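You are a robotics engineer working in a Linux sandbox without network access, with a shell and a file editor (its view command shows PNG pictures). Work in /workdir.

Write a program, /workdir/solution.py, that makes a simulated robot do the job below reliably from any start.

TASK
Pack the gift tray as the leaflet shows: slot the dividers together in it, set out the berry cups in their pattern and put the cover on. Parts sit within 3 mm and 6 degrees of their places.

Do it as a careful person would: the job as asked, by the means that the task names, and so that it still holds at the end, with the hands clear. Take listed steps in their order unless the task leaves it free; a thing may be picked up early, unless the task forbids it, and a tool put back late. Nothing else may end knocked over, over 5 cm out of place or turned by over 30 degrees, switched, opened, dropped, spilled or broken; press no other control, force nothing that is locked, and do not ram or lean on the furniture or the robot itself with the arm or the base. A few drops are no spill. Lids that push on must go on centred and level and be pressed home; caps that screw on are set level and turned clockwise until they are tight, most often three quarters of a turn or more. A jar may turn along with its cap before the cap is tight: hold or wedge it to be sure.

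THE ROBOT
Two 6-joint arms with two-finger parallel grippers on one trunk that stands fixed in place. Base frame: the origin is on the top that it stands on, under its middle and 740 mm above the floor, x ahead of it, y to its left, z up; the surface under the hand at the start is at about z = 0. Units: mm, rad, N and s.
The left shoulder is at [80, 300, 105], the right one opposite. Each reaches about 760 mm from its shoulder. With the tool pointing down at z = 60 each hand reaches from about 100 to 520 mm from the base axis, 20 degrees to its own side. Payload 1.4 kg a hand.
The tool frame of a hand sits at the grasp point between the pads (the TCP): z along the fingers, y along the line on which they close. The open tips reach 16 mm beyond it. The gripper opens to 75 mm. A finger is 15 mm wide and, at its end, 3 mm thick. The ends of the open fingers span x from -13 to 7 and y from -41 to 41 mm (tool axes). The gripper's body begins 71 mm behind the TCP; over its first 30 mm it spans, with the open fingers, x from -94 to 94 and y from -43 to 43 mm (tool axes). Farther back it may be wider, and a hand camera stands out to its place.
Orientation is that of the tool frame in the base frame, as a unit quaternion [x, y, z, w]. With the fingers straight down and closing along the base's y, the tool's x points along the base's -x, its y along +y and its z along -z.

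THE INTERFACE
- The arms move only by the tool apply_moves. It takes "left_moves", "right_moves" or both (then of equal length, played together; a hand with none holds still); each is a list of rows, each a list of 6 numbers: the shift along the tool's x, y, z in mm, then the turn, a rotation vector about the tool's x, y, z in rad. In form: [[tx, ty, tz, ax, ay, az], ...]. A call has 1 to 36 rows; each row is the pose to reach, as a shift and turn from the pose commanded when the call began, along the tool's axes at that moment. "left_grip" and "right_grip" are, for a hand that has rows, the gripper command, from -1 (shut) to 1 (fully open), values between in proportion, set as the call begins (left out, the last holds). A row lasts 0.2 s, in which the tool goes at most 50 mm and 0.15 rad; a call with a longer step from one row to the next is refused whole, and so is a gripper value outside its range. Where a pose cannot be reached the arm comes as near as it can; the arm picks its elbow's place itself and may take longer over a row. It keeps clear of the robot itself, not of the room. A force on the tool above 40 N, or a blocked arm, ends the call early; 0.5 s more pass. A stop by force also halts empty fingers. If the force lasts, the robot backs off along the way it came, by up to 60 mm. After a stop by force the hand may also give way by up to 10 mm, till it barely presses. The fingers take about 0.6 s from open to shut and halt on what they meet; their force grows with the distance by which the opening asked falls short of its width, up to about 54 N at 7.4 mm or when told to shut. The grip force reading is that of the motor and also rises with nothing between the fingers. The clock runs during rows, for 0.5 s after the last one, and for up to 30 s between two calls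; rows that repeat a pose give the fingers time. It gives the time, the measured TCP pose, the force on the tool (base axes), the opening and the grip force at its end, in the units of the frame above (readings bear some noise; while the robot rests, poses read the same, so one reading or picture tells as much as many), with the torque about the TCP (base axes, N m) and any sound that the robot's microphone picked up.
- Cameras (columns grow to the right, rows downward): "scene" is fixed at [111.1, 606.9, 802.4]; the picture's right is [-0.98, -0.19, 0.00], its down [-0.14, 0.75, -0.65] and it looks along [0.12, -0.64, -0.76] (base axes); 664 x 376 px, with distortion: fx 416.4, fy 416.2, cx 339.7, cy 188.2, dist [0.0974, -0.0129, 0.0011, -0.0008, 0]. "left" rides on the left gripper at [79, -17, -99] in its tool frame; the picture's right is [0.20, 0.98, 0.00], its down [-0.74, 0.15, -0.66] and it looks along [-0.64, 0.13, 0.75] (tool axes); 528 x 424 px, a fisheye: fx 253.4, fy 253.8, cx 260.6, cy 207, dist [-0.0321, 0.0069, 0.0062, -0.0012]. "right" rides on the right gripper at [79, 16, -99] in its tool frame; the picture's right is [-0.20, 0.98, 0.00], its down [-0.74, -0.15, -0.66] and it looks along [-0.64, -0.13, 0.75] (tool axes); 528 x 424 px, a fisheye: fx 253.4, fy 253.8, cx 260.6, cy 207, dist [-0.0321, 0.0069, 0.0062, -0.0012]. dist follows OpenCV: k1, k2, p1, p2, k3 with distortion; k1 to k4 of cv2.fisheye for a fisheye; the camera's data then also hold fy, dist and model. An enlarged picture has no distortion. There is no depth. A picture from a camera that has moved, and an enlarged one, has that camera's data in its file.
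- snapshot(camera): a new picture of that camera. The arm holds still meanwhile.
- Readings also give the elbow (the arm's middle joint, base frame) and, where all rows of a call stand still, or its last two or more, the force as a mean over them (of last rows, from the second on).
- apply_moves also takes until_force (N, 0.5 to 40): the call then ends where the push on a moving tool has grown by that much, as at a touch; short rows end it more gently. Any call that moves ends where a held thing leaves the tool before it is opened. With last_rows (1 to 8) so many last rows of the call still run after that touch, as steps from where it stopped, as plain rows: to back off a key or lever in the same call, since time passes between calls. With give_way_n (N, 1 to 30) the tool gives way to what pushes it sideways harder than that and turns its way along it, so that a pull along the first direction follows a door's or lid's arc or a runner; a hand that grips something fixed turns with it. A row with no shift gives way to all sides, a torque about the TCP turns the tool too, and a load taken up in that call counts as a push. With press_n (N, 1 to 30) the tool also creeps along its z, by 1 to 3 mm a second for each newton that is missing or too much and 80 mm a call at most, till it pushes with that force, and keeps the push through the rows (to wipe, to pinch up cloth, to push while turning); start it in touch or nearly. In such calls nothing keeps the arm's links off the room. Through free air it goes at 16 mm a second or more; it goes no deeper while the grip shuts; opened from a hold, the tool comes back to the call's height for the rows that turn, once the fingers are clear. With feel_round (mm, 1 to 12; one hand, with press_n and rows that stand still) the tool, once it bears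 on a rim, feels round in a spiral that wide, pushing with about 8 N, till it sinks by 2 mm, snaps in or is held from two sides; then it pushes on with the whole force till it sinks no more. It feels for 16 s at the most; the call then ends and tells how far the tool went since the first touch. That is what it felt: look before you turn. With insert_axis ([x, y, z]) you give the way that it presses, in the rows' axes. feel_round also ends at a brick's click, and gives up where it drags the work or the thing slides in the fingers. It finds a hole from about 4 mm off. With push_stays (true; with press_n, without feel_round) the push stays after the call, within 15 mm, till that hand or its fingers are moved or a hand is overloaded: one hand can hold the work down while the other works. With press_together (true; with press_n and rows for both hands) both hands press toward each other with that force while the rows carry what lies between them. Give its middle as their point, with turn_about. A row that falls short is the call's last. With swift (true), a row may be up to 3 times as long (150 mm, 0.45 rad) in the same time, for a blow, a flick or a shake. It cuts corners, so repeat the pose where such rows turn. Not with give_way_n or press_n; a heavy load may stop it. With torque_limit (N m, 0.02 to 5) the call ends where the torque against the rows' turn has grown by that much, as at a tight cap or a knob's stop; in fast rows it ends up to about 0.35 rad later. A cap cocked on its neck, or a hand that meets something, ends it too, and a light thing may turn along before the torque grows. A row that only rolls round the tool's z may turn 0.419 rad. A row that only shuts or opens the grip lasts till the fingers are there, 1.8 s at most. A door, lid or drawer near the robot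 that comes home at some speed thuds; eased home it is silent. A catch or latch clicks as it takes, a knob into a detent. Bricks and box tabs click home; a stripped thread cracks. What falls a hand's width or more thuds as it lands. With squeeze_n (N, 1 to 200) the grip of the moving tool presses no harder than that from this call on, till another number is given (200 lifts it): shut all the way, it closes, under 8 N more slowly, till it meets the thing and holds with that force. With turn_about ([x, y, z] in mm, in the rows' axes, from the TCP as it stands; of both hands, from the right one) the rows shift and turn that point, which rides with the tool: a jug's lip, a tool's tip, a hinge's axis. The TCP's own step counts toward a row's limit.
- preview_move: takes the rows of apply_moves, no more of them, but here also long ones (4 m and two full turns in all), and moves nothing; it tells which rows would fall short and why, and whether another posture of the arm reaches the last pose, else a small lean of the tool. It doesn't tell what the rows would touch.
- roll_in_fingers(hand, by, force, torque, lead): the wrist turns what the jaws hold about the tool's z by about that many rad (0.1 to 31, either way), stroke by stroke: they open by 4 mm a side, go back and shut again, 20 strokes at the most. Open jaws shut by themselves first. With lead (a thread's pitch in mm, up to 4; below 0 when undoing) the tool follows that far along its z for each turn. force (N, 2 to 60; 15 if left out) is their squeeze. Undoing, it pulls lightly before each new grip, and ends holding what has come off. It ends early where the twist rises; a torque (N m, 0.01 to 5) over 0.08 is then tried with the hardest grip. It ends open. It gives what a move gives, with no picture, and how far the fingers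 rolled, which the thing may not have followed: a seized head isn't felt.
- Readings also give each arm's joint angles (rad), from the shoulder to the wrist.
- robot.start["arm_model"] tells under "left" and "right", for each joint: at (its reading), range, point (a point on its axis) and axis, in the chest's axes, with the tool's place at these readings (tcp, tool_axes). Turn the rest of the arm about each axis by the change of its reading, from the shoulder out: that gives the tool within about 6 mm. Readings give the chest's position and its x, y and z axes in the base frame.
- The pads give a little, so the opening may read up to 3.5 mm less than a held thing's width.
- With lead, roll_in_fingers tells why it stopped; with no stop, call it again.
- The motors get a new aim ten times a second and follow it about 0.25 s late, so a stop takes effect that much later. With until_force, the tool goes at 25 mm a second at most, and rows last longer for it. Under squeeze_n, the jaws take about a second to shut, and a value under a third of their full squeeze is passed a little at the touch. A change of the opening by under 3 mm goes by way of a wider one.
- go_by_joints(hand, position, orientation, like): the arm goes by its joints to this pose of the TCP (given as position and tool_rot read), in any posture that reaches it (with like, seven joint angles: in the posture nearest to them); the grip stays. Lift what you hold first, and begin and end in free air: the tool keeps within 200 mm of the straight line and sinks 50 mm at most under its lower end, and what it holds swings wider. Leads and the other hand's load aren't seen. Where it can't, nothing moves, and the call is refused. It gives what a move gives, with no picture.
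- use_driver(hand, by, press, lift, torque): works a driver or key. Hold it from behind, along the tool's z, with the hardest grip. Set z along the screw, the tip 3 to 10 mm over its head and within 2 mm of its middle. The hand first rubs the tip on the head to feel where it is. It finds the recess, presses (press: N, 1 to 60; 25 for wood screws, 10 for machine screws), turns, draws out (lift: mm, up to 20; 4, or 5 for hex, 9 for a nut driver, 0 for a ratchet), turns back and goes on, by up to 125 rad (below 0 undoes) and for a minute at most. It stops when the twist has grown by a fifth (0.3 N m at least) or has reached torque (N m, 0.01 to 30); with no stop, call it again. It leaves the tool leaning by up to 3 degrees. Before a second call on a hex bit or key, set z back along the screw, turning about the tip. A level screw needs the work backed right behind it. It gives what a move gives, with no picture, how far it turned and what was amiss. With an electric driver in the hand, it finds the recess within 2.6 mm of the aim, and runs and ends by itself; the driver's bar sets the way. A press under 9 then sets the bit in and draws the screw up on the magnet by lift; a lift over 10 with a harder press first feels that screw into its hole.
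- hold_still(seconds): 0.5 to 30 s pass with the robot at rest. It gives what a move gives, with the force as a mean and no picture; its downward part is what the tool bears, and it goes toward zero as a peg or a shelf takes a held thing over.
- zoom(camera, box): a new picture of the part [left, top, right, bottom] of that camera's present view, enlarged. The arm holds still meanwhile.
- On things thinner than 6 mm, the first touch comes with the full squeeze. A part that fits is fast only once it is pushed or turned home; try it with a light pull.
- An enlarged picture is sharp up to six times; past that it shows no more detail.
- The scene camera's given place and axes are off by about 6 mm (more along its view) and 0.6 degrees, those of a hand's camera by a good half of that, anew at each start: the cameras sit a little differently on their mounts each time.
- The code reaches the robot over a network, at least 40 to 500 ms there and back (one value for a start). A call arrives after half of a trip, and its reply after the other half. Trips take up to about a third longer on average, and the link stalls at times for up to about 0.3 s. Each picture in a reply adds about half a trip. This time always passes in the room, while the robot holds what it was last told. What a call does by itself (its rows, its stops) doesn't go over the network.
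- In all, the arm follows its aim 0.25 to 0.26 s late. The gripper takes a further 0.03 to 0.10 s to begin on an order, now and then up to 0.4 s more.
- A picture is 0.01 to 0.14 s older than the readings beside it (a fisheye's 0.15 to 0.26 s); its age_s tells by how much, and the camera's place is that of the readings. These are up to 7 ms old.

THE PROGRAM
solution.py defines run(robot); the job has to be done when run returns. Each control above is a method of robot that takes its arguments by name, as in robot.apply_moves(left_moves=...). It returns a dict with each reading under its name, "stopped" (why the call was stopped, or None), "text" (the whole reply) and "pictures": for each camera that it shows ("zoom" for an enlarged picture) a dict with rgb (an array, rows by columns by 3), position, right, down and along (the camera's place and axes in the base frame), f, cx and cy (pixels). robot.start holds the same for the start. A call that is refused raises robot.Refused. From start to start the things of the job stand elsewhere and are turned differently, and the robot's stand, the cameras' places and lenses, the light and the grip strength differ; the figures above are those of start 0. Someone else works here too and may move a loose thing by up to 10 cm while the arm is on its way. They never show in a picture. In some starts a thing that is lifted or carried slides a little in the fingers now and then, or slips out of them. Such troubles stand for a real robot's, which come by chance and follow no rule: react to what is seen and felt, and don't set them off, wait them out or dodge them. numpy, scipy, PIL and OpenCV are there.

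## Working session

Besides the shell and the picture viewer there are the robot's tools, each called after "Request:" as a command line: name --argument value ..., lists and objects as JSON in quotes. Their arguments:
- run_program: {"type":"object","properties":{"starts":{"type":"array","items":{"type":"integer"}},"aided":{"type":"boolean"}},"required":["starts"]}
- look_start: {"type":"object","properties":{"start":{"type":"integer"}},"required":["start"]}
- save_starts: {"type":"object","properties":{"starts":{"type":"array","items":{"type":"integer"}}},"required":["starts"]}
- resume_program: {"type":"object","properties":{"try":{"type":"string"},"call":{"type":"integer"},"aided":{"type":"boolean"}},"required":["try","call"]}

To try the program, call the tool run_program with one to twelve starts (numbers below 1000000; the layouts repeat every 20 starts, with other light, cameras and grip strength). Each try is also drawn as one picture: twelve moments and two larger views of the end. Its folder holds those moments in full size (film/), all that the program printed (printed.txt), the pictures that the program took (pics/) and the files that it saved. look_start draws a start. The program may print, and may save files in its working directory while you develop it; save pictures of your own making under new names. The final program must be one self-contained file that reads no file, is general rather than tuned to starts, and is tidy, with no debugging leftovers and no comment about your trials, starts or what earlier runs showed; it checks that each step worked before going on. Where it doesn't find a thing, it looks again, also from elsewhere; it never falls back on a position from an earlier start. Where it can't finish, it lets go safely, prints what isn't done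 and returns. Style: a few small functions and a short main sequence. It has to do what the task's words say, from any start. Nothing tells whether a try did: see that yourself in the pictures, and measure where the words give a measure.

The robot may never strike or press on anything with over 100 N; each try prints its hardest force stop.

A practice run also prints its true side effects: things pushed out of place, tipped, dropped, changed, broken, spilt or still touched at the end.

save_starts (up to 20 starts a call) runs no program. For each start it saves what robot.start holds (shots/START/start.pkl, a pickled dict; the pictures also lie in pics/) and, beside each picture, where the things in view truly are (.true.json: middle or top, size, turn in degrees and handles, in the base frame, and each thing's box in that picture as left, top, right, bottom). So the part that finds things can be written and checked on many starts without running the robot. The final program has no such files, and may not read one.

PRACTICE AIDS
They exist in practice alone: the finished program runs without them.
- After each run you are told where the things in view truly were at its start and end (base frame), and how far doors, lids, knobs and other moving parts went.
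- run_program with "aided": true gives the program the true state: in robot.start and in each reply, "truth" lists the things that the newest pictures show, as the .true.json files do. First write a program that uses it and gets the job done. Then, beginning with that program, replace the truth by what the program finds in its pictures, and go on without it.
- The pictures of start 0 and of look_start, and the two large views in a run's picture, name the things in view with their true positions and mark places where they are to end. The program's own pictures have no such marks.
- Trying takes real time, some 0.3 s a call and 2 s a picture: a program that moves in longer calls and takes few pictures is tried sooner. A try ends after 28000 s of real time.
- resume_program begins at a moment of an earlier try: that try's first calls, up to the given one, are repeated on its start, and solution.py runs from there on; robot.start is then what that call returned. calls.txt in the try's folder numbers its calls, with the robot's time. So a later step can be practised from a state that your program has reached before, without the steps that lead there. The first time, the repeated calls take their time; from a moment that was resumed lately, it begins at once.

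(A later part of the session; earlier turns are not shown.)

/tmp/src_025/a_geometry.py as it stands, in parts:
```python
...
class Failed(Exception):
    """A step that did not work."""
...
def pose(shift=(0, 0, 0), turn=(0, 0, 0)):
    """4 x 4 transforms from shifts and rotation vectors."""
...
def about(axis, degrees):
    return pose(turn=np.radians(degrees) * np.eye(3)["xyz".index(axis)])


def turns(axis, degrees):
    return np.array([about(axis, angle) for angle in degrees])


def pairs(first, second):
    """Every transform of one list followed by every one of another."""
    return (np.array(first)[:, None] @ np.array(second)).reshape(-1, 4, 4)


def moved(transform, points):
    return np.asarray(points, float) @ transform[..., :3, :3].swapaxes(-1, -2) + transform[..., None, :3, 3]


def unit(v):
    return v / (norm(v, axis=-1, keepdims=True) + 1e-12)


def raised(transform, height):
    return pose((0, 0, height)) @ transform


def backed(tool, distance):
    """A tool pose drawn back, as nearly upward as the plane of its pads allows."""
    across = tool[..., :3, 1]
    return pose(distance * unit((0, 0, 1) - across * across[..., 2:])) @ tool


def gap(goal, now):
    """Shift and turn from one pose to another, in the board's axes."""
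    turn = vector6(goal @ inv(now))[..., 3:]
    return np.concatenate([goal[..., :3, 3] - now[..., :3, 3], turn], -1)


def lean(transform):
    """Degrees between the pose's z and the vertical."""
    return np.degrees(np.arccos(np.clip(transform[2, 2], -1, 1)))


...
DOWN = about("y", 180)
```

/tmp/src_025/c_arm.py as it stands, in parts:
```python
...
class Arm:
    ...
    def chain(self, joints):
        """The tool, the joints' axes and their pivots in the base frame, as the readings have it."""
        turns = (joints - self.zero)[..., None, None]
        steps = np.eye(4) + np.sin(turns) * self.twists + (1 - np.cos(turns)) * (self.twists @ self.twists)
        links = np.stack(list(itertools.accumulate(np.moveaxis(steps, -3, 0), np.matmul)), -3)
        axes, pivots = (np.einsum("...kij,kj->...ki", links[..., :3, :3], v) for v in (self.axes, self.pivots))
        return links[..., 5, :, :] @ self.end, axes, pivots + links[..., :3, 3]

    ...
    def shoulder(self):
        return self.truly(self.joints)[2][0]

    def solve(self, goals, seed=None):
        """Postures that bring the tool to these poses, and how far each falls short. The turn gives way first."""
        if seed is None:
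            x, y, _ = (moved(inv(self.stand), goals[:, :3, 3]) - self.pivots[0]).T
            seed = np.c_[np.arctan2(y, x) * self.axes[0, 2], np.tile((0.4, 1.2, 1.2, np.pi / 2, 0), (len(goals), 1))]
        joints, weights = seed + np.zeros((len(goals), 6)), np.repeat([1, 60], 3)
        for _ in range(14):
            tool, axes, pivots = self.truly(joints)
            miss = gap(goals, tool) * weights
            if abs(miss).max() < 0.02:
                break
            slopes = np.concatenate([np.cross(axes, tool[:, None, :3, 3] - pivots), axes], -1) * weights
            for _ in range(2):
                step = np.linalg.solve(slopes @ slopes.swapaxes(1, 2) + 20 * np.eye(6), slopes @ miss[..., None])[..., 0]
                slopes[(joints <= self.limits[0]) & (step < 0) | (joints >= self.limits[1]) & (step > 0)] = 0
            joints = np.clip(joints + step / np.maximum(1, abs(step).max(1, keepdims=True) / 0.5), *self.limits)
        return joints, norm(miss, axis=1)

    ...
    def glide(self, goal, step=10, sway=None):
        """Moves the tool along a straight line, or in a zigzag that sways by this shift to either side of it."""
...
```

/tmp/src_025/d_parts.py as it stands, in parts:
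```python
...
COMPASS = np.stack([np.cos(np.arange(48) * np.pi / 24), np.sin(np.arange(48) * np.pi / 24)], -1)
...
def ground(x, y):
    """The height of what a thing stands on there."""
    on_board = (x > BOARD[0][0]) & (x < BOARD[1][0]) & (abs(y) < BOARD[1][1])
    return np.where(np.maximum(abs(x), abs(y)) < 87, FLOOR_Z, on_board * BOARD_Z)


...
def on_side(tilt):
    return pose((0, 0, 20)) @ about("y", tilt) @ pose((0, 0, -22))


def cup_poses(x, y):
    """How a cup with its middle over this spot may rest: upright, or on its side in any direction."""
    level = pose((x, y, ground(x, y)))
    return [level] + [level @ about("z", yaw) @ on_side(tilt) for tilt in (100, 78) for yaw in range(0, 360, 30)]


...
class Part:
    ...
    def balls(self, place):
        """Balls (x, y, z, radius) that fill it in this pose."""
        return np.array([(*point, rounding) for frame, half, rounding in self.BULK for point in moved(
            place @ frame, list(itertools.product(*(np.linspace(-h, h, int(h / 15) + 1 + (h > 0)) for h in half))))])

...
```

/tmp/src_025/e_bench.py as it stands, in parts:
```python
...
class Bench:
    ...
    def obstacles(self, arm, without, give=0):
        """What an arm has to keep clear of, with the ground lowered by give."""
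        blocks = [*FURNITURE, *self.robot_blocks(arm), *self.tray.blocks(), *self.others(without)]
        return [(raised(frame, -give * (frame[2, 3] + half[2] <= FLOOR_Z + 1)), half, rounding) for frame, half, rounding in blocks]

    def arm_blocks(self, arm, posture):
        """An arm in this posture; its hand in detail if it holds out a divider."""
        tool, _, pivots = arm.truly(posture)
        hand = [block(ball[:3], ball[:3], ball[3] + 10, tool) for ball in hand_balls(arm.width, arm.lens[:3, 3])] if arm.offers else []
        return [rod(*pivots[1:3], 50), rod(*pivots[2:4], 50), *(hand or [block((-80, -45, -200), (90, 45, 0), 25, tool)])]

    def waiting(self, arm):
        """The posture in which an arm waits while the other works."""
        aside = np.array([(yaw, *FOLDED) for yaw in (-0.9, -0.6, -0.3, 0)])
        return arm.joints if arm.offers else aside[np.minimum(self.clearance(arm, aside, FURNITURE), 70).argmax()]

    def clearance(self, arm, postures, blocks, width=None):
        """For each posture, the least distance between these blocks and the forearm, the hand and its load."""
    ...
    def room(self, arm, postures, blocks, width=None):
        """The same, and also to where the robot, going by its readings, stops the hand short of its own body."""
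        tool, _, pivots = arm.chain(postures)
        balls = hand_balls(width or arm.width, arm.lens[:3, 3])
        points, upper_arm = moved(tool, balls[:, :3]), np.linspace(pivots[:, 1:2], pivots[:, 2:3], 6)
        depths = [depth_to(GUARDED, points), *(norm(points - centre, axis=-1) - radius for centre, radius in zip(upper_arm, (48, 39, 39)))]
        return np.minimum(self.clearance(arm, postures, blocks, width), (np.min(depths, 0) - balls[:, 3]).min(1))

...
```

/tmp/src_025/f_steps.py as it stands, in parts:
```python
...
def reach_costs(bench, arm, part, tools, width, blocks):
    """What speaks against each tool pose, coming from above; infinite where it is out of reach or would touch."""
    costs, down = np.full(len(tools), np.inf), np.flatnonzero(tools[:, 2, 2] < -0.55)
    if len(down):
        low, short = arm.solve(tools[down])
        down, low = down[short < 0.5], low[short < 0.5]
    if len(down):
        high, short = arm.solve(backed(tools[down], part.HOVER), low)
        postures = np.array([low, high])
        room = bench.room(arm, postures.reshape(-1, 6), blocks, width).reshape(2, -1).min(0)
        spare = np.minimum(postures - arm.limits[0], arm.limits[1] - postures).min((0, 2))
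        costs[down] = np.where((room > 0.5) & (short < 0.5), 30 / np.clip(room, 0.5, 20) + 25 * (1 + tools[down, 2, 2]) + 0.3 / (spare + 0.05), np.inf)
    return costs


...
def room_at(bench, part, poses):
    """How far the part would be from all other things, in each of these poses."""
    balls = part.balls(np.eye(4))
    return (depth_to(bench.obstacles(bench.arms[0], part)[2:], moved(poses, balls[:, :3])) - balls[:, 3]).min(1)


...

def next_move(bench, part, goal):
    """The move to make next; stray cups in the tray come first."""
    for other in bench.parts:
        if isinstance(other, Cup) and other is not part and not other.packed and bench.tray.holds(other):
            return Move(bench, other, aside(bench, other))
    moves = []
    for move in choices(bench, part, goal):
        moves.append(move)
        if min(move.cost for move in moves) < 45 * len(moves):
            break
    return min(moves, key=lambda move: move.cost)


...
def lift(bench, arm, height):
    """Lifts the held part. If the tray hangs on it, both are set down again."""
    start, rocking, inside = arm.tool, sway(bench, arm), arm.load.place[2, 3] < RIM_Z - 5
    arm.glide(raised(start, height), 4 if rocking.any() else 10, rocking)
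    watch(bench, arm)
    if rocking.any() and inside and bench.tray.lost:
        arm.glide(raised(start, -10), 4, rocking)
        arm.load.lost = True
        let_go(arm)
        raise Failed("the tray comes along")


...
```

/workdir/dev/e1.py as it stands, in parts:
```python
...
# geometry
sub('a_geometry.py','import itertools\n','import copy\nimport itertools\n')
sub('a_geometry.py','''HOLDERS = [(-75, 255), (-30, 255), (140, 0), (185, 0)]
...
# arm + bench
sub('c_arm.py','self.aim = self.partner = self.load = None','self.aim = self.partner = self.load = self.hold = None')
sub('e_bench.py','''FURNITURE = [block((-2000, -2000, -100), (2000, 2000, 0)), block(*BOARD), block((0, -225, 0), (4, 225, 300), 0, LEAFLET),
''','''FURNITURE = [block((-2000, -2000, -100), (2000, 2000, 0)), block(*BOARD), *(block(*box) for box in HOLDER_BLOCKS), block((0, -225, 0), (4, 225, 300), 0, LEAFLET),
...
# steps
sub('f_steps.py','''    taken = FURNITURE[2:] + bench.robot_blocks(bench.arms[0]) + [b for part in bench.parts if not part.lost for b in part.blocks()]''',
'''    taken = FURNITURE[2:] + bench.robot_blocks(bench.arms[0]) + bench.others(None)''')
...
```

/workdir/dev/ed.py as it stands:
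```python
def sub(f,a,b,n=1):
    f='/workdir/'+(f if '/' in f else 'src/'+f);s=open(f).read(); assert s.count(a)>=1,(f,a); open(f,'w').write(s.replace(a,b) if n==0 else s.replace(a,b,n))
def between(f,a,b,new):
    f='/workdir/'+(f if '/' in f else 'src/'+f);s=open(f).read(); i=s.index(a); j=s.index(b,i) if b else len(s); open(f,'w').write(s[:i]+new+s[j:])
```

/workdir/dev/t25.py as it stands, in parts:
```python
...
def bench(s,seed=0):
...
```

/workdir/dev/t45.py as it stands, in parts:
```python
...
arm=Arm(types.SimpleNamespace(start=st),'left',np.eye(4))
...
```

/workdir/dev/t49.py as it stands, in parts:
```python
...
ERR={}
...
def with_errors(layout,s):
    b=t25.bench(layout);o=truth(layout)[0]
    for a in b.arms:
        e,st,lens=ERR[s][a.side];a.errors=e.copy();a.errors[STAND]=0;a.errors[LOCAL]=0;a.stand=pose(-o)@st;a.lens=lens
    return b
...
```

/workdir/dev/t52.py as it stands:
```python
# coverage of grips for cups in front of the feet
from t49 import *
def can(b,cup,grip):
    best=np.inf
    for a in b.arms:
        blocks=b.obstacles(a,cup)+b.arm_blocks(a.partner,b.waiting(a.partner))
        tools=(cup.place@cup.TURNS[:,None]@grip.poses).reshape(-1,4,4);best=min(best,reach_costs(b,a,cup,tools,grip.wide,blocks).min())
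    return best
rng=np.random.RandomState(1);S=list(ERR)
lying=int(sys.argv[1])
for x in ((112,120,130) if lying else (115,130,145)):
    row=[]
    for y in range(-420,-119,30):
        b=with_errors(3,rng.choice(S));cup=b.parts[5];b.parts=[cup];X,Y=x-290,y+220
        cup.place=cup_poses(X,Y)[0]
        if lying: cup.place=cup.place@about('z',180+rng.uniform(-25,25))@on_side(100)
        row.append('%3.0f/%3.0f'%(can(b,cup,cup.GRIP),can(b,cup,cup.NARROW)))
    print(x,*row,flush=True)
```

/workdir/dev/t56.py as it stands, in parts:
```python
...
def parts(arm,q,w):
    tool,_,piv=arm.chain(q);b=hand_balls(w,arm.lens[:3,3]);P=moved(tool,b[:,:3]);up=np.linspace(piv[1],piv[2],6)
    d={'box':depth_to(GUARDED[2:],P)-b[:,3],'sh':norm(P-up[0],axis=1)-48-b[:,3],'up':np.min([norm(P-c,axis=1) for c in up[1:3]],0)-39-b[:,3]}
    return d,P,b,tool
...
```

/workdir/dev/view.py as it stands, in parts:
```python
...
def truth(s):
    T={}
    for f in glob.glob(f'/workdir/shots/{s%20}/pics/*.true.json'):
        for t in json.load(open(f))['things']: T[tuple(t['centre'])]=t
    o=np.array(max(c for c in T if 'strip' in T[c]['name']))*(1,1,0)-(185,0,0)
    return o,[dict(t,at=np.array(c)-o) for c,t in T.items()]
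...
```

```bash
cd /workdir/dev; cat > t57.py <<'E'
from t45 import *
from t56 import parts
rows=[]
for a,b,w in B:
    q=(a+b)/2;d,P,bl,tool=parts(arm,q,w);k=min(d,key=lambda k:d[k].min());i=d[k].argmin()
    rows.append((k,d[k][i],bl[i],P[i],w,q,tool))
print('box');
for r in sorted((r for r in rows if r[0]=='box' and r[1]<25),key=lambda r:r[1]):
    print('%3.0f'%r[1],r[2][:3].round().astype(int).tolist(),(r[3]-(0,300,0)).round().astype(int).tolist(),'yaw %.1f'%r[5][0],end=' | ')
print('\nsh')
for r in sorted((r for r in rows if r[0]=='sh' and (r[1]<-4 or 3<r[1]<25)),key=lambda r:r[1]):
    tool,_,piv=arm.chain(r[5]);v=about('z',-np.degrees(r[5][0])*arm.axes[0,2])[:3,:3]@(r[3]-piv[1])
    print('%3.0f'%r[1],r[2][:3].round().astype(int).tolist(),v.round().astype(int).tolist(),end=' | ')
E
python t57.py
```

```text
312 6811
box
 -9 [-40, -30, -86] [101, 95, 65] yaw -0.7 |  -5 [4, 30, 14] [82, -102, 15] yaw 1.2 |  -5 [76, -17, -102] [59, -123, 63] yaw 1.1 |  -5 [2, 36, -33] [94, -100, 64] yaw 1.4 |  -5 [4, -30, 14] [38, 102, 26] yaw -1.8 |  -4 [4, -32, -14] [86, 104, 58] yaw -1.4 |  -4 [4, 32, -14] [94, -100, 61] yaw 1.2 |  -4 [76, -17, -102] [113, 73, 66] yaw -0.5 |  -4 [-16, 36, -33] [94, -108, 49] yaw 0.7 |  -3 [2, -36, -33] [88, 105, 66] yaw -0.7 |  -3 [4, -9, 0] [30, -101, 58] yaw 1.6 |  -3 [2, 14, -33] [96, -99, 66] yaw 1.3 |  -3 [-3, 30, 14] [46, 81, 61] yaw -2.0 |  -3 [-16, -36, -33] [25, 102, 56] yaw -2.4 |  -3 [-7, -9, 0] [33, 105, 61] yaw -2.0 |  -2 [-16, -14, -33] [99, 103, 52] yaw -0.2 |  -2 [-3, 30, 14] [30, 96, 61] yaw -1.7 |  -2 [-17, 31, 0] [94, 102, 54] yaw -1.4 |  -1 [-3, -30, 14] [92, -105, 54] yaw 1.7 |  -1 [4, 30, 14] [94, -102, 39] yaw 1.4 |  -1 [-28, 39, -52] [99, -112, 61] yaw 0.9 |  -1 [2, 36, -33] [23, 101, 58] yaw -1.3 |  -1 [0, -39, -52] [94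, -113, 66] yaw 1.0 |  -1 [2, -36, -33] [29, 111, 59] yaw -1.4 |  -0 [-3, 30, 14] [95, 96, 58] yaw -0.5 |  -0 [4, 30, 14] [95, -78, 6] yaw 0.9 |   0 [4, -9, 0] [96, -104, 52] yaw 0.9 |   0 [4, -8, 14] [27, 78, 17] yaw -2.5 |   0 [4, -32, -14] [90, -109, 57] yaw 1.3 |   0 [-23, -32, -14] [74, 108, 63] yaw -0.9 |   0 [-16, 36, -33] [96, 105, 69] yaw -1.3 |   0 [4, 30, 14] [38, 107, 43] yaw -2.2 |   1 [-28, -17, -52] [78, -115, 63] yaw 1.7 |   1 [2, 14, -33] [34, -108, 69] yaw 2.1 |   1 [4, -10, -14] [79, -109, 60] yaw 1.2 |   1 [-34, 14, -33] [101, -101, 65] yaw 0.5 |   1 [-3, 30, 14] [97, 97, 55] yaw -1.0 |   1 [-3, 8, 14] [97, 96, 61] yaw -1.0 |   1 [4, 30, 14] [80, -108, 59] yaw 1.0 |   2 [76, -17, -102] [108, -75, 82] yaw 0.9 |   2 [4, 32, -14] [87, -110, 62] yaw 0.7 |   2 [-28, -39, -52] [97, -117, 49] yaw 1.4 |   2 [0, -39, -52] [69, 114, 70] yaw -1.8 |   2 [-28, 39, -52] [106, -109, 61] yaw 0.9 |   2 [4, -9, 0] [68, 110, 60] yaw -1.8 |   2 [-3, -30, 14] [69, 109, 59] yaw -1.9 |   3 [2, 14, -33] [93, -96, 72] yaw 1.4 |   3 [4, -31, 0] [57, 109, 65] yaw -1.3 |   3 [4, -31, 0] [78, -110, 61] yaw 0.7 |   3 [-34, 36, -33] [21, -96, 68] yaw 1.8 |   3 [2, -36, -33] [96, -105, 72] yaw 1.4 |   3 [-16, -36, -33] [68, 114, 66] yaw -1.6 |   3 [-3, 30, 14] [99, 93, 54] yaw -1.0 |   4 [-75, -40, -86] [85, 124, 67] yaw -1.4 |   4 [4, 31, 0] [67, 111, 59] yaw -1.8 |   4 [-23, -32, -14] [101, -98, 58] yaw 1.3 |   4 [4, -30, 14] [59, -111, 12] yaw 1.1 |   4 [4, 8, 14] [46, -111, 53] yaw 1.3 |   4 [4, -32, -14] [66, 113, 57] yaw -1.5 |   5 [-75, 40, -86] [76, 119, 77] yaw -1.6 |   5 [4, 8, 14] [68, -111, 56] yaw 1.6 |   5 [-34, 36, -33] [71, -117, 63] yaw 1.2 |   5 [2, 36, -33] [73, 114, 70] yaw -1.6 |   5 [76, -17, -102] [121, -79, 70] yaw 0.4 |   5 [-34, 14, -33] [66, -117, 64] yaw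 1.5 |   6 [4, 30, 14] [74, -112, 50] yaw 0.9 |   6 [4, 8, 14] [78, -113, 50] yaw 1.4 |   7 [-28, -39, -52] [92, 117, 74] yaw -1.6 |   7 [4, 30, 14] [102, 57, 56] yaw -1.0 |   7 [4, 32, -14] [73, -113, 69] yaw 1.4 |   7 [-5, -30, -86] [107, -73, 81] yaw 0.5 |   7 [-54, -39, -54] [111, 99, 54] yaw -0.6 |   7 [4, -30, 14] [103, 84, 55] yaw -1.0 |   7 [-54, -39, -54] [87, -105, 79] yaw 1.5 |   7 [0, -17, -52] [56, 121, 69] yaw -1.4 |   8 [-3, -30, 14] [103, -88, 56] yaw 1.1 |   8 [4, -9, 0] [57, 115, 60] yaw -1.3 |   8 [2, 36, -33] [109, 82, 63] yaw -1.0 |   9 [-75, -40, -86] [117, -70, 73] yaw 1.0 |  14 [4, 30, 14] [14, 76, 35] yaw -2.5 |  16 [4, -30, 14] [86, -123, 63] yaw 1.7 | 
sh
-14 [76, -17, -102] [32, 44, 17] | -13 [76, -17, -102] [32, 48, 1] | -12 [76, -17, -102] [47, 35, 8] | -12 [76, -17, -102] [36, 43, 17] | -11 [-5, 40, -86] [48, 20, 8] | -10 [76, -17, -102] [34, 43, -27] | -10 [-5, -30, -86] [52, -3, 13] | -10 [-5, -30, -86] [46, 26, -10] | -10 [-75, -40, -86] [46, 15, -24] | -10 [-5, -40, -86] [36, -30, 26] | -10 [-5, -30, -86] [52, -12, -12] | -10 [76, -17, -102] [30, -53, 8] | -10 [76, -17, -102] [30, -34, 41] |  -9 [-5, 30, -86] [36, 27, 31] |  -8 [76, -17, -102] [46, -43, 1] |  -7 [76, -17, -102] [59, 24, 4] |  -7 [45, 0, -110] [44, -30, 18] |  -7 [-40, -30, -86] [56, -8, 10] |  -7 [76, -17, -102] [51, -39, 8] |  -7 [76, -17, -102] [50, -34, 22] |  -6 [76, -17, -102] [41, 23, 44] |  -6 [-5, -30, -86] [48, -18, 26] |  -6 [76, -17, -102] [39, -52, -2] |  -6 [76, -17, -102] [60, 17, 18] |  -5 [-75, -40, -86] [58, -9, -4] |  -5 [76, -17, -102] [53, 29, 26] |  -5 [76, -17, -102] [56, 23, 26] |  -5 [-5, -40, -86] [51, 25, -14] |  -5 [-5, 40, -86] [44, 29, 27] |  -5 [76, -17, -102] [60, 22, 15] |  -5 [-5, 40, -86] [58, -9, -1] |  -5 [-5, 30, -86] [59, 0, -3] |  -5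 [76, -17, -102] [57, 29, 19] |  -4 [-75, -30, -86] [57, 17, -5] |  -4 [0, 39, -52] [43, 11, -30] |  -4 [76, -17, -102] [37, 7, 55] |  -4 [76, -17, -102] [42, 23, 47] |   3 [0, -39, -52] [61, -1, -4] |   3 [76, -17, -102] [74, -7, -5] |   3 [0, -39, -52] [52, -7, 31] |   4 [-40, 40, -86] [64, -13, 18] |   4 [-5, -40, -86] [51, 45, 5] |   4 [2, 14, -33] [47, -34, -11] |   4 [0, 39, -52] [62, 3, 3] |   4 [-54, 39, -54] [57, -11, 23] |   4 [-5, -40, -86] [64, 8, 22] |   4 [-54, -39, -54] [52, -2, 34] |   5 [0, 39, -52] [59, -20, -8] |   5 [0, 39, -52] [59, 21, 7] |   5 [0, -39, -52] [61, -9, 11] |   5 [76, -17, -102] [52, -10, 54] |   5 [-28, -39, -52] [55, -29, 12] |   6 [-75, 40, -86] [59, 16, 33] |   6 [-54, 39, -54] [52, -30, 22] |   6 [-5, -40, -86] [64, 6, 29] |   6 [-87, 39, -68] [50, 1, 41] |   7 [-54, 39, -54] [61, -22, -3] | 
```

```bash
cd /workdir/dev; python - <<'E'
from ed import *
sub('e_bench.py','(np.min(depths, 0) - balls[:, 3]).min(1))','(np.min(depths, 0) - 13 - 0.6 * balls[:, 3]).min(1))')
E
python mk.py
cat > t58.py <<'E'
from t49 import *
from t56 import parts
for layout in map(int,sys.argv[1:]):
    for s in list(ERR):
        b=with_errors(layout,s)
        cup=min((p for p in b.parts if isinstance(p,Cup) and lean(p.place)>45),key=lambda p:min(norm(p.place[:2,3]-a.shoulder()[:2]) for a in b.arms))
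        b.parts=[cup];row=[]
        for g in (cup.GRIP,cup.NARROW):
          for a in b.arms:
            blocks=b.obstacles(a,cup)+b.arm_blocks(a.partner,b.waiting(a.partner))
            tools=(cup.place@cup.TURNS[:,None]@g.poses).reshape(-1,4,4);c=reach_costs(b,a,cup,tools,g.wide,blocks);i=c.argmin()
            if np.isinf(c[i]): row.append('--');continue
            q=a.solve(tools[i:i+1])[0];d=parts(a,q[0],g.wide)[0]
            row.append('%s n%d cost %.0f tilt %.0f h%.0f phys %.0f box %.0f sh %.0f'%(a.side[0],np.isfinite(c).sum(),c[i],180-lean(tools[i]),moved(inv(cup.place)@tools[i],[(0,0,11)])[0,2],b.clearance(a,q,blocks,g.wide)[0],d['box'].min(),d['sh'].min()))
        print(layout,s,*row,sep=' | ',flush=True)
E
(OMP_NUM_THREADS=1 python t58.py 8 > /tmp/a & OMP_NUM_THREADS=1 python t58.py 12 >/tmp/b; wait; cat /tmp/a /tmp/b)
```

```text
8 | 21 | -- | -- | -- | --
8 | 22 | -- | -- | -- | --
8 | 24 | -- | -- | -- | r n12 cost 23 tilt 40 h10 phys 2 box 17 sh 19
8 | 26 | -- | -- | -- | r n1 cost 54 tilt 36 h10 phys 7 box 10 sh 10
8 | 27 | -- | -- | -- | r n2 cost 30 tilt 48 h10 phys 2 box 19 sh 13
8 | 31 | -- | -- | -- | r n1 cost 36 tilt 42 h10 phys 4 box 19 sh 10
8 | 25 | -- | -- | -- | --
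8 | 33 | -- | -- | -- | r n4 cost 16 tilt 34 h10 phys 5 box 20 sh 16
8 | 34 | -- | -- | -- | r n1 cost 46 tilt 30 h35 phys 1 box 23 sh 10
8 | 40 | -- | -- | -- | --
8 | 42 | -- | -- | -- | r n5 cost 23 tilt 37 h10 phys 3 box 15 sh 14
8 | 44 | -- | -- | -- | --
8 | 48 | -- | -- | -- | --
8 | 51 | -- | -- | -- | r n1 cost 68 tilt 42 h10 phys 4 box 19 sh 10
8 | 52 | -- | -- | -- | r n3 cost 22 tilt 37 h10 phys 3 box 16 sh 13
8 | 54 | -- | -- | -- | --
8 | 55 | -- | -- | -- | --
8 | 56 | -- | -- | -- | --
8 | 58 | -- | -- | -- | --
12 | 21 | -- | r n5 cost 12 tilt 15 h35 phys 5 box 15 sh 376 | l n26 cost 4 tilt 12 h10 phys 13 box 30 sh 21 | r n37 cost 5 tilt 15 h10 phys 11 box 39 sh 386
12 | 22 | -- | -- | l n30 cost 4 tilt 12 h10 phys 13 box 34 sh 24 | r n25 cost 5 tilt 15 h10 phys 10 box 27 sh 397
12 | 24 | -- | -- | l n19 cost 6 tilt 12 h10 phys 13 box 33 sh 22 | r n11 cost 9 tilt 18 h10 phys 10 box 17 sh 403
12 | 26 | -- | r n3 cost 22 tilt 15 h35 phys 5 box 13 sh 381 | l n24 cost 5 tilt 12 h10 phys 13 box 29 sh 20 | r n38 cost 5 tilt 15 h10 phys 11 box 38 sh 390
12 | 27 | -- | -- | l n28 cost 4 tilt 12 h10 phys 13 box 35 sh 23 | r n29 cost 4 tilt 15 h10 phys 11 box 29 sh 392
12 | 31 | -- | -- | l n25 cost 5 tilt 12 h10 phys 13 box 34 sh 22 | r n34 cost 4 tilt 15 h10 phys 11 box 33 sh 386
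12 | 25 | -- | -- | l n24 cost 5 tilt 12 h10 phys 13 box 36 sh 24 | r n31 cost 4 tilt 15 h10 phys 11 box 28 sh 395
12 | 33 | -- | -- | l n24 cost 5 tilt 12 h10 phys 13 box 33 sh 22 | r n28 cost 5 tilt 15 h10 phys 11 box 30 sh 395
12 | 34 | -- | r n6 cost 11 tilt 15 h35 phys 5 box 16 sh 375 | l n24 cost 5 tilt 12 h10 phys 13 box 33 sh 25 | r n42 cost 5 tilt 15 h10 phys 11 box 40 sh 384
12 | 40 | -- | -- | l n25 cost 5 tilt 12 h10 phys 13 box 36 sh 24 | r n28 cost 6 tilt 22 h10 phys 8 box 44 sh 375
12 | 42 | -- | -- | l n29 cost 4 tilt 12 h10 phys 13 box 33 sh 23 | r n25 cost 4 tilt 15 h10 phys 11 box 27 sh 397
12 | 44 | -- | -- | l n19 cost 6 tilt 12 h10 phys 13 box 33 sh 22 | r n10 cost 11 tilt 22 h10 phys 5 box 16 sh 383
12 | 48 | -- | r n2 cost 14 tilt 18 h35 phys 3 box 19 sh 377 | l n22 cost 5 tilt 12 h10 phys 13 box 36 sh 26 | r n34 cost 5 tilt 15 h10 phys 11 box 44 sh 382
12 | 51 | -- | -- | l n28 cost 5 tilt 12 h10 phys 13 box 35 sh 23 | r n36 cost 4 tilt 15 h10 phys 11 box 32 sh 386
12 | 52 | -- | -- | l n26 cost 5 tilt 12 h10 phys 13 box 28 sh 20 | r n25 cost 4 tilt 15 h10 phys 11 box 28 sh 395
12 | 54 | -- | -- | l n25 cost 5 tilt 12 h10 phys 13 box 32 sh 24 | r n32 cost 4 tilt 15 h10 phys 11 box 35 sh 378
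12 | 55 | -- | -- | l n26 cost 5 tilt 12 h10 phys 13 box 29 sh 20 | r n25 cost 4 tilt 15 h10 phys 11 box 25 sh 398
12 | 56 | -- | -- | l n22 cost 5 tilt 12 h10 phys 13 box 26 sh 18 | r n26 cost 6 tilt 18 h10 phys 10 box 32 sh 397
12 | 58 | -- | r n8 cost 8 tilt 15 h35 phys 5 box 17 sh 379 | l n25 cost 5 tilt 12 h10 phys 13 box 34 sh 23 | r n46 cost 5 tilt 15 h10 phys 11 box 42 sh 388
```

```bash
cd /workdir/dev; cat > t59.py <<'E'
from t49 import *
from t56 import parts
rng=np.random.RandomState(0);N=20000
par=np.c_[rng.uniform(4,14,N),rng.uniform(115,165,N),rng.uniform(70,150,N),rng.uniform(9,13,N)]
side=pose(par[:,:1]*(0,0,1),np.radians(par[:,1:2])*(0,0,1))@DOWN@pose(turn=np.radians(par[:,2:3])*(0,1,0))@pose(-par[:,3:]*(0,0,1))
side=np.vstack([side,pairs(about('z',180)[None],side)])
w=int(sys.argv[1])
for s in (21,22,25,40,44,48,54,55,56,58):
    b=with_errors(8,s);cup=min((p for p in b.parts if isinstance(p,Cup) and lean(p.place)>45),key=lambda p:min(norm(p.place[:2,3]-a.shoulder()[:2]) for a in b.arms));b.parts=[cup];a=b.arms[1]
    blocks=b.obstacles(a,cup);tools=cup.place@side[:N];c=reach_costs(b,a,cup,tools,w,blocks);i=c.argmin()
    if np.isinf(c[i]): print(s,'--');continue
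    q=a.solve(tools[i:i+1])[0];d=parts(a,q[0],w)[0]
    print(s,'n%d cost %.0f tilt %.0f phys %.0f box %.0f sh %.0f'%(np.isfinite(c).sum(),c[i],180-lean(tools[i]),b.clearance(a,q,blocks,w)[0],d['box'].min(),d['sh'].min()),par[i].round(),q[0].round(2),'range',np.percentile(par[c<c[i]+15],(5,95),axis=0).T.round().astype(int).tolist(),flush=True)
E
(OMP_NUM_THREADS=1 python t59.py 47 > /tmp/a & OMP_NUM_THREADS=1 python t59.py 43 >/tmp/b; wait; cat /tmp/a /tmp/b)
```

```text
21 n3 cost 47 tilt 36 phys 6 box 11 sh 11 [  5. 157. 129.  10.] [ 0.87  0.12  2.4   1.28  1.62 -0.83] range [[5, 5], [157, 157], [129, 129], [10, 10]]
22 n62 cost 29 tilt 33 phys 6 box 14 sh 11 [  6. 146. 107.  12.] [ 0.57 -0.02  2.41  1.3   1.39 -1.2 ] range [[4, 12], [145, 148], [103, 114], [10, 13]]
25 --
40 --
44 --
48 n6 cost 38 tilt 30 phys 8 box 17 sh 10 [ 10. 164. 126.   9.] [ 0.85  0.03  2.43  1.27  1.7  -0.91] range [[4, 10], [163, 164], [119, 126], [9, 10]]
54 --
55 --
56 n36 cost 39 tilt 33 phys 7 box 13 sh 11 [  5. 152. 121.  13.] [ 0.8   0.04  2.4   1.28  1.53 -0.99] range [[4, 10], [150, 153], [121, 126], [12, 13]]
58 --
21 n114 cost 22 tilt 36 phys 7 box 13 sh 12 [  5. 157. 129.  10.] [ 0.87  0.12  2.4   1.28  1.62 -0.83] range [[4, 13], [155, 160], [124, 132], [9, 12]]
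22 n554 cost 19 tilt 33 phys 7 box 16 sh 13 [  6. 146. 107.  12.] [ 0.57 -0.02  2.41  1.3   1.39 -1.2 ] range [[4, 13], [144, 150], [103, 120], [9, 13]]
25 n92 cost 27 tilt 35 phys 6 box 14 sh 11 [  8. 145. 106.  13.] [ 0.53 -0.01  2.41  1.3   1.39 -1.23] range [[4, 12], [144, 146], [103, 111], [11, 13]]
40 --
44 n4 cost 43 tilt 42 phys 1 box 13 sh 17 [  5. 138. 108.  13.] [ 0.59  0.08  2.39  1.3   1.39 -1.23] range [[4, 5], [137, 138], [106, 108], [12, 13]]
48 n28 cost 19 tilt 30 phys 9 box 19 sh 12 [ 10. 164. 126.   9.] [ 0.85  0.03  2.43  1.27  1.7  -0.91] range [[4, 11], [162, 165], [117, 125], [9, 11]]
54 --
55 n13 cost 47 tilt 36 phys 6 box 13 sh 10 [  8. 143. 104.  13.] [ 0.5   0.01  2.41  1.3   1.38 -1.21] range [[4, 11], [142, 144], [102, 107], [12, 13]]
56 n263 cost 21 tilt 33 phys 8 box 15 sh 12 [  5. 152. 121.  13.] [ 0.8   0.04  2.4   1.28  1.53 -0.99] range [[4, 13], [148, 154], [114, 127], [9, 13]]
58 n16 cost 30 tilt 38 phys 6 box 11 sh 12 [  4. 158. 132.   9.] [ 0.91  0.16  2.4   1.28  1.66 -0.72] range [[4, 7], [156, 159], [129, 132], [9, 10]]
```

```bash
cd /workdir/dev; python - <<'E'
from ed import *
sub('f_steps.py','''def next_move(bench, part, goal):''','''def shove_costs(bench, arm, cup, tools):
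    """What speaks against each line of poses for the shut hand, of which only the first has to be clear of the cup."""
    blocks = bench.obstacles(arm, cup) + bench.arm_blocks(arm.partner, bench.waiting(arm.partner))
    return sum(reach_costs(bench, arm, cup, poses.reshape(-1, 4, 4), 1, blocks + ([] if k else cup.blocks()))
               for k, poses in enumerate(tools)).reshape(tools.shape[1:3])


def best_shove(bench, cup):
    """The arm, and its first and last pose, that best push a cup to where it is farther from the shoulders."""
    x, y, _ = moved(cup.place, [(0, 0, 24)])[0]
    shifts = np.array([-42, -10, 30])[:, None, None] * np.c_[COMPASS[::2], np.zeros(24)]
    hands = pairs(pairs(turns("z", range(0, 360, 30)), turns("y", (20, 40))), DOWN @ turns("z", range(0, 360, 60)) @ pose((0, 0, -16)))
    tools = pose(shifts + (x, y, ground(x, y) + 13))[:, :, None] @ hands
    free = np.min([room_at(bench, cup, pose(share * shifts[2]) @ cup.place) for share in (1, 2)], 0) > 2
    away = np.min([norm(2 * shifts[2] + (x, y, 0) - arm.shoulder(), axis=1) for arm in bench.arms], 0)
    costs = np.array([shove_costs(bench, arm, cup, tools) + np.where(free, -away, np.inf)[:, None] for arm in bench.arms])
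    arm, way, hand = np.unravel_index(costs.argmin(), costs.shape)
    if np.isinf(costs.min()):
        raise Failed(f"no hand can reach the {cup.name}")
    return bench.arms[arm], tools[0, way, hand], tools[2, way, hand]


def next_move(bench, part, goal):''')
E
python mk.py
cat > t60.py <<'E'
from t49 import *
import time
def can(b,cup):
    best=np.inf
    for grip in (cup.GRIP,cup.NARROW):
      for a in b.arms:
        blocks=b.obstacles(a,cup)+b.arm_blocks(a.partner,b.waiting(a.partner))
        tools=(cup.place@cup.TURNS[:,None]@grip.poses).reshape(-1,4,4);best=min(best,reach_costs(b,a,cup,tools,grip.wide,blocks).min())
    return best
def test(b,cup,tag):
    c0=can(b,cup);t0=time.time()
    if c0<15: print(tag,'grip %.0f'%c0);return
    try: arm,s,e=best_shove(b,cup)
    except Failed: print(tag,'grip %.0f'%c0,'NO SHOVE');return
    d=unit((e-s)[:3,3]);q=arm.solve(np.array([s,e]))[0];r=b.room(arm,q,b.obstacles(arm,cup),1);cup.place=pose(50*d)@cup.place
    print(tag,'grip %.0f'%c0,arm.side,'way %.0f tilt %.0f'%(np.degrees(np.arctan2(d[1],d[0])),180-lean(s)),'room',r.round(),'then %.0f'%can(b,cup),'%.1fs'%(time.time()-t0),flush=True)
rng=np.random.RandomState(1);S=list(ERR)
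if sys.argv[1]=='8':
  for s in ERR:
    b=with_errors(8,s);cup=min((p for p in b.parts if isinstance(p,Cup) and lean(p.place)>45),key=lambda p:min(norm(p.place[:2,3]-a.shoulder()[:2]) for a in b.arms));b.parts=[cup];test(b,cup,s)
else:
  for lying,x in ((0,115),(0,128),(0,142),(1,112),(1,125)):
    for y in range(-345,-250,22):
        b=with_errors(3,rng.choice(S));cup=b.parts[5];b.parts=[cup];cup.place=cup_poses(x-290,y+220)[0]
        if lying: cup.place=cup.place@about('z',180+rng.uniform(-25,25))@on_side(100)
        test(b,cup,(lying,x,y))
E
(OMP_NUM_THREADS=1 python t60.py 8 > /tmp/a 2>&1 & OMP_NUM_THREADS=1 python t60.py g >/tmp/b 2>&1; wait; cat /tmp/a /tmp/b)
```

```text
21 grip inf right way -75 tilt 20 room [5. 5.] then 8 6.2s
22 grip inf right way 75 tilt 40 room [11. 11.] then 8 5.8s
24 grip 23 right way 60 tilt 40 room [ 6. 11.] then 5 5.8s
26 grip 54 right way -75 tilt 20 room [5. 8.] then 8 5.8s
27 grip 30 NO SHOVE
31 grip 36 right way -60 tilt 40 room [ 4. 11.] then 5 5.6s
25 grip inf right way 75 tilt 40 room [11. 11.] then 9 5.6s
33 grip 16 right way 75 tilt 40 room [11. 10.] then 6 5.7s
34 grip 46 right way 75 tilt 20 room [ 8. 12.] then 11 5.6s
40 grip inf NO SHOVE
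42 grip 23 right way 60 tilt 40 room [ 2. 11.] then 6 5.5s
44 grip inf right way 75 tilt 40 room [ 8. 11.] then 9 5.3s
48 grip inf right way -60 tilt 20 room [ 7. 12.] then 7 5.3s
51 grip 68 right way -75 tilt 20 room [4. 8.] then 7 5.5s
52 grip 22 right way 75 tilt 40 room [11. 11.] then 6 5.5s
54 grip inf right way -75 tilt 20 room [4. 6.] then 8 5.4s
55 grip inf right way 75 tilt 40 room [10. 11.] then 9 5.4s
56 grip inf right way 60 tilt 40 room [1. 4.] then 6 5.4s
58 grip inf right way 75 tilt 20 room [ 7. 12.] then 10 5.5s
(0, 115, -345) grip inf NO SHOVE
(0, 115, -323) grip inf NO SHOVE
(0, 115, -301) grip inf NO SHOVE
(0, 115, -279) grip inf NO SHOVE
(0, 115, -257) grip inf NO SHOVE
(0, 128, -345) grip inf right way -90 tilt 40 room [2. 9.] then 5 5.6s
(0, 128, -323) grip inf NO SHOVE
(0, 128, -301) grip inf NO SHOVE
(0, 128, -279) grip inf right way -75 tilt 20 room [5. 8.] then inf 5.8s
(0, 128, -257) grip inf left way -90 tilt 40 room [5. 5.] then inf 5.9s
(0, 142, -345) grip 48 right way -90 tilt 20 room [4. 7.] then 3 5.3s
(0, 142, -323) grip 25 right way -75 tilt 20 room [12. 12.] then 4 5.5s
(0, 142, -301) grip inf right way 75 tilt 20 room [5. 9.] then 5 5.7s
(0, 142, -279) grip 15
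(0, 142, -257) grip 35 right way 90 tilt 20 room [9. 9.] then 3 6.3s
(1, 112, -345) grip inf NO SHOVE
(1, 112, -323) grip inf NO SHOVE
(1, 112, -301) grip inf NO SHOVE
(1, 112, -279) grip 13
(1, 112, -257) grip inf NO SHOVE
(1, 125, -345) grip 13
(1, 125, -323) grip inf NO SHOVE
(1, 125, -301) grip 37 NO SHOVE
(1, 125, -279) grip inf NO SHOVE
(1, 125, -257) grip 6
```

```bash
cd /workdir/dev; cat > t61.py <<'E'
# share of (layout x offset) pairings with a cup that can't be gripped
from t49 import *
from collections import Counter
def can(b,cup):
    best=np.inf
    for grip in (cup.GRIP,cup.NARROW):
      for a in b.arms:
        blocks=b.obstacles(a,cup)+b.arm_blocks(a.partner,b.waiting(a.partner))
        tools=(cup.place@cup.TURNS[:,None]@grip.poses).reshape(-1,4,4);best=min(best,reach_costs(b,a,cup,tools,grip.wide,blocks).min())
      if best<15: break
    return best
OFF=Counter(tuple(truth(s)[0][:2]) for s in range(20));rep={tuple(truth(s)[0][:2]):s for s in range(20)}
rng=np.random.RandomState(2);S=list(ERR);cases=[]
for s in range(20):
    for p in t25.bench(s).parts:
        if isinstance(p,Cup):
            for o,n in OFF.items():
                m=moved(p.place,[(0,0,24)])[0][:2]+o
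                if min(norm(m-(60,y)) for y in (300,-300))<125: cases.append((s,o,n,p.place,m))
if __name__=='__main__':
  print(OFF,len(cases))
  for s,o,n,place,m in cases:
    b=with_errors(rep[o],rng.choice(S));cup=b.parts[5];b.parts=[cup];cup.place=place;c=can(b,cup)
    if c>15:
        try: best_shove(b,cup);sh='shove'
        except Failed: sh='none'
        print(s,o,'weight',n,m.round(),'lean %.0f'%lean(place),'%.0f'%c,sh,flush=True)
E
OMP_NUM_THREADS=1 python t61.py
```

```text
Counter({(np.float64(290.0), np.float64(180.0)): 8, (np.float64(290.0), np.float64(80.0)): 6, (np.float64(290.0), np.float64(-20.0)): 2, (np.float64(290.0), np.float64(130.0)): 2, (np.float64(290.0), np.float64(-220.0)): 1, (np.float64(240.0), np.float64(130.0)): 1}) 89
0 (np.float64(290.0), np.float64(-220.0)) weight 1 [ 138. -269.] lean 0 27 shove
1 (np.float64(240.0), np.float64(130.0)) weight 1 [  99. -204.] lean 0 inf none
1 (np.float64(290.0), np.float64(-220.0)) weight 1 [ 135. -359.] lean 0 inf shove
1 (np.float64(290.0), np.float64(-220.0)) weight 1 [ 138. -295.] lean 0 inf shove
2 (np.float64(290.0), np.float64(-220.0)) weight 1 [ 130. -291.] lean 0 inf none
2 (np.float64(290.0), np.float64(180.0)) weight 8 [127. 320.] lean 98 15 shove
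2 (np.float64(240.0), np.float64(130.0)) weight 1 [ 77. 270.] lean 98 inf none
3 (np.float64(290.0), np.float64(-20.0)) weight 2 [ 145. -312.] lean 0 inf shove
3 (np.float64(240.0), np.float64(130.0)) weight 1 [ 136. -258.] lean 0 inf none
5 (np.float64(290.0), np.float64(-20.0)) weight 2 [ 136. -333.] lean 0 inf shove
5 (np.float64(240.0), np.float64(130.0)) weight 1 [  86. -183.] lean 0 inf none
5 (np.float64(240.0), np.float64(130.0)) weight 1 [ 124. -258.] lean 0 inf none
6 (np.float64(290.0), np.float64(180.0)) weight 8 [121. 265.] lean 0 inf none
6 (np.float64(240.0), np.float64(130.0)) weight 1 [ 71. 215.] lean 0 inf none
8 (np.float64(290.0), np.float64(-20.0)) weight 2 [ 124. -292.] lean 0 inf none
8 (np.float64(290.0), np.float64(-220.0)) weight 1 [ 138. -282.] lean 0 18 shove
8 (np.float64(240.0), np.float64(130.0)) weight 1 [ 136. -290.] lean 100 inf shove
9 (np.float64(290.0), np.float64(-20.0)) weight 2 [ 134. -315.] lean 0 inf shove
10 (np.float64(240.0), np.float64(130.0)) weight 1 [ 106. -235.] lean 0 inf none
11 (np.float64(290.0), np.float64(-20.0)) weight 2 [ 131. -342.] lean 0 inf shove
11 (np.float64(240.0), np.float64(130.0)) weight 1 [  81. -192.] lean 0 22 none
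12 (np.float64(290.0), np.float64(180.0)) weight 8 [121. 325.] lean 100 inf none
12 (np.float64(240.0), np.float64(130.0)) weight 1 [ 71. 275.] lean 100 inf none
13 (np.float64(290.0), np.float64(-220.0)) weight 1 [ 148. -286.] lean 0 19 shove
13 (np.float64(240.0), np.float64(130.0)) weight 1 [100. 219.] lean 0 inf none
14 (np.float64(290.0), np.float64(-220.0)) weight 1 [ 123. -344.] lean 0 inf shove
14 (np.float64(290.0), np.float64(-20.0)) weight 2 [ 127. -337.] lean 0 inf none
14 (np.float64(240.0), np.float64(130.0)) weight 1 [  77. -187.] lean 0 inf none
15 (np.float64(290.0), np.float64(-20.0)) weight 2 [ 114. -264.] lean 98 26 none
16 (np.float64(240.0), np.float64(130.0)) weight 1 [101. 219.] lean 0 inf none
16 (np.float64(290.0), np.float64(-220.0)) weight 1 [ 133. -322.] lean 0 inf shove
17 (np.float64(240.0), np.float64(130.0)) weight 1 [ 107. -224.] lean 0 inf none
18 (np.float64(290.0), np.float64(80.0)) weight 6 [ 113. -282.] lean 100 inf none
18 (np.float64(240.0), np.float64(130.0)) weight 1 [  63. -232.] lean 100 inf none
19 (np.float64(290.0), np.float64(-20.0)) weight 2 [ 138. -324.] lean 0 17 shove
```

```bash
cd /workdir/dev; cat > t62.py <<'E'
# which closed-hand poses reach points in front of the shoulder
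from t49 import *
rng=np.random.RandomState(0);N=6000
par=np.c_[rng.uniform(-180,180,N),rng.uniform(10,56,N),rng.uniform(-180,180,N)]
H=pose(turn=np.radians(par[:,:1])*(0,0,1))@pose(turn=np.radians(par[:,1:2])*(0,1,0))@pose(turn=-np.radians(par[:,:1])*(0,0,1))@DOWN@pose(turn=np.radians(par[:,2:])*(0,0,1))@pose((0,0,-16))
b=with_errors(3,int(sys.argv[1]));cup=b.parts[5];b.parts=[cup];a=b.arms[1];blocks=b.obstacles(a,cup)
for hover in (52,35):
  cup.HOVER=hover
  for x in (115,125,135):
    row=[]
    for y in (-350,-325,-300,-275,-250):
        c=reach_costs(b,a,cup,pose((x-290,y+220,15))@H,1,blocks);i=c.argmin()
        row.append('%4d %3.0f %-16s'%(np.isfinite(c).sum(),c[i],par[i].round().astype(int).tolist() if np.isfinite(c[i]) else ''))
    print(hover,x,*row,flush=True)
E
(OMP_NUM_THREADS=1 python t62.py 40 > /tmp/a 2>&1 & OMP_NUM_THREADS=1 python t62.py 48 >/tmp/b 2>&1; wait; cat /tmp/a /tmp/b)
```

```text
52 115   42  11 [-60, 21, -9]       0 inf                     0 inf                     0 inf                    51  10 [60, 23, -98]   
52 125  165   7 [-36, 20, -20]     38  12 [-32, 24, -33]     14  13 [-27, 27, 67]      37  12 [26, 25, 41]      165   7 [50, 18, 12]    
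52 135  294   5 [-21, 13, 71]     161   8 [15, 20, 55]      119   9 [28, 20, 41]      172   7 [-5, 18, -62]     298   5 [57, 12, 3]     
35 115  246   8 [-45, 25, 99]      81  11 [-41, 33, 92]      43  13 [-30, 36, 80]      95  11 [39, 33, -92]     202   8 [56, 22, -94]   
35 125  392   6 [-36, 20, -20]    216   8 [-8, 26, 71]      145   9 [-14, 30, 64]     200   8 [29, 27, -83]     335   6 [50, 18, 12]    
35 135  560   4 [-21, 13, 71]     359   6 [-4, 21, 64]      282   7 [3, 23, 60]       354   6 [14, 21, -68]     503   4 [32, 13, 12]    
52 115   35  12 [-13, 22, -14]      0 inf                     0 inf                     6  14 [60, 28, -83]      59   9 [32, 19, -78]   
52 125  133   7 [-31, 18, -18]     31  11 [-32, 24, -33]     16  13 [25, 24, -59]      53   9 [14, 21, -68]     174   7 [57, 19, -79]   
52 135  258   5 [-19, 14, -22]    139   7 [-31, 17, -28]    119   8 [-38, 20, -40]    166   6 [27, 17, -67]     315   5 [31, 12, -73]   
35 115  217  10 [-82, 27, -2]      77  10 [-15, 27, -36]     47  11 [15, 31, -70]     106   9 [29, 27, -83]     228   6 [32, 19, -78]   
35 125  375   5 [-31, 18, -18]    227   7 [-32, 24, -33]    152   8 [-25, 26, -45]    212   7 [14, 21, -68]     348   5 [57, 19, -79]   
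35 135  523   4 [-19, 14, -22]    365   5 [2, 17, -36]      294   6 [-6, 20, -57]     354   5 [27, 17, -67]     538   4 [31, 12, -73]   
```

```bash
cd /workdir/dev; grep -n "backed" ../src/*.py | cut -c1-170; python - <<'E'
from ed import *
between('a_geometry.py','def backed(tool','def gap(','')
sub('c_arm.py','''    def solve(self, goals''','''    def way_out(self, tool):
        """The way up from a tool pose, which slants outward where the shoulder overhangs."""
        out = (tool[..., :3, 3] - self.shoulder()) * (1, 1, 0)
        return (0, 0, 1) + 0.7 * unit(out) * (norm(out, axis=-1, keepdims=True) < 115)

    def backed(self, tool, distance):
        """A tool pose drawn back, as nearly that way as the plane of its pads allows."""
        way, across = self.way_out(tool), tool[..., :3, 1]
        return pose(distance * unit(way - across * (way * across).sum(-1, keepdims=True))) @ tool

    def solve(self, goals''')
sub('f_steps.py','backed(','arm.backed(',0)
sub('f_steps.py','arm.glide(raised(start, height), 4 if','arm.glide(pose(height * arm.way_out(start)) @ start, 4 if')
E
sed -i 's/ backed(tools/ arm.backed(tools/; s/solve(backed/solve(arm.backed/' t50.py
python mk.py
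(OMP_NUM_THREADS=1 python t58.py 8 > /tmp/a & (OMP_NUM_THREADS=1 python t52.py 0; OMP_NUM_THREADS=1 python t52.py 1) >/tmp/b; wait; cat /tmp/a /tmp/b)
```

```text
../src/a_geometry.py:80:def backed(tool, distance):
../src/f_steps.py:98:        high, short = arm.solve(backed(tools[down], part.HOVER), low)
../src/f_steps.py:297:    above = backed(part.place @ grasp, max(125 - (part.place @ grasp)[2, 3], 45))
../src/f_steps.py:303:        arm.settle(backed(part.place @ grasp, height + give), within)
../src/f_steps.py:304:    if not arm.settle(backed(part.place @ grasp, give), 1.2, part.LEVER):
../src/f_steps.py:306:        arm.glide(backed(arm.tool, 50))
../src/f_steps.py:309:        arm.glide(backed(arm.tool, -give))
../src/f_steps.py:327:        arm.glide(backed(arm.tool, 50))
../src/f_steps.py:407:    arm.glide(backed(arm.tool, part.HOVER))
8 | 21 | -- | -- | -- | --
8 | 22 | -- | -- | -- | --
8 | 24 | -- | -- | -- | r n12 cost 23 tilt 40 h10 phys 2 box 17 sh 19
8 | 26 | -- | -- | -- | r n1 cost 54 tilt 36 h10 phys 7 box 10 sh 10
8 | 27 | -- | -- | -- | r n2 cost 29 tilt 48 h10 phys 2 box 19 sh 13
8 | 31 | -- | -- | -- | r n1 cost 36 tilt 42 h10 phys 4 box 19 sh 10
8 | 25 | -- | -- | -- | --
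8 | 33 | -- | -- | -- | r n4 cost 16 tilt 34 h10 phys 5 box 20 sh 16
8 | 34 | -- | -- | -- | r n1 cost 45 tilt 30 h35 phys 1 box 23 sh 10
8 | 40 | -- | -- | -- | --
8 | 42 | -- | -- | -- | r n6 cost 22 tilt 37 h10 phys 3 box 16 sh 12
8 | 44 | -- | -- | -- | --
8 | 48 | -- | -- | -- | --
8 | 51 | -- | -- | -- | r n1 cost 68 tilt 42 h10 phys 4 box 19 sh 10
8 | 52 | -- | -- | -- | r n3 cost 22 tilt 37 h10 phys 3 box 16 sh 13
8 | 54 | -- | -- | -- | --
8 | 55 | -- | -- | -- | --
8 | 56 | -- | -- | -- | --
8 | 58 | -- | -- | -- | --
115   4/  4  20/ 23 inf/inf inf/inf inf/inf inf/inf inf/inf inf/inf   3/  3   2/  2   2/  2
130   3/  3   6/  5 inf/ 17 inf/inf  21/ 13  19/ 12   8/  6   3/  3   2/  3   2/  2   2/  3
145   3/  3   4/  3  12/  6  10/  7   9/  8   8/  8   9/  7   3/  3   2/  3   2/  3   2/  2
112 inf/ 14 inf/  9 inf/inf inf/ 24 inf/ 20 inf/inf inf/  7 inf/  4 inf/  3   7/  3   3/  3
120 inf/  4 inf/  5 inf/ 10 inf/ 24 inf/inf inf/ 13 inf/  7 inf/  4  15/  3   5/  3   3/  3
130  11/  3   9/  4 inf/  8 inf/ 15 inf/ 10 inf/  8 inf/  8  12/  3 inf/  4   4/  3   3/  3
```

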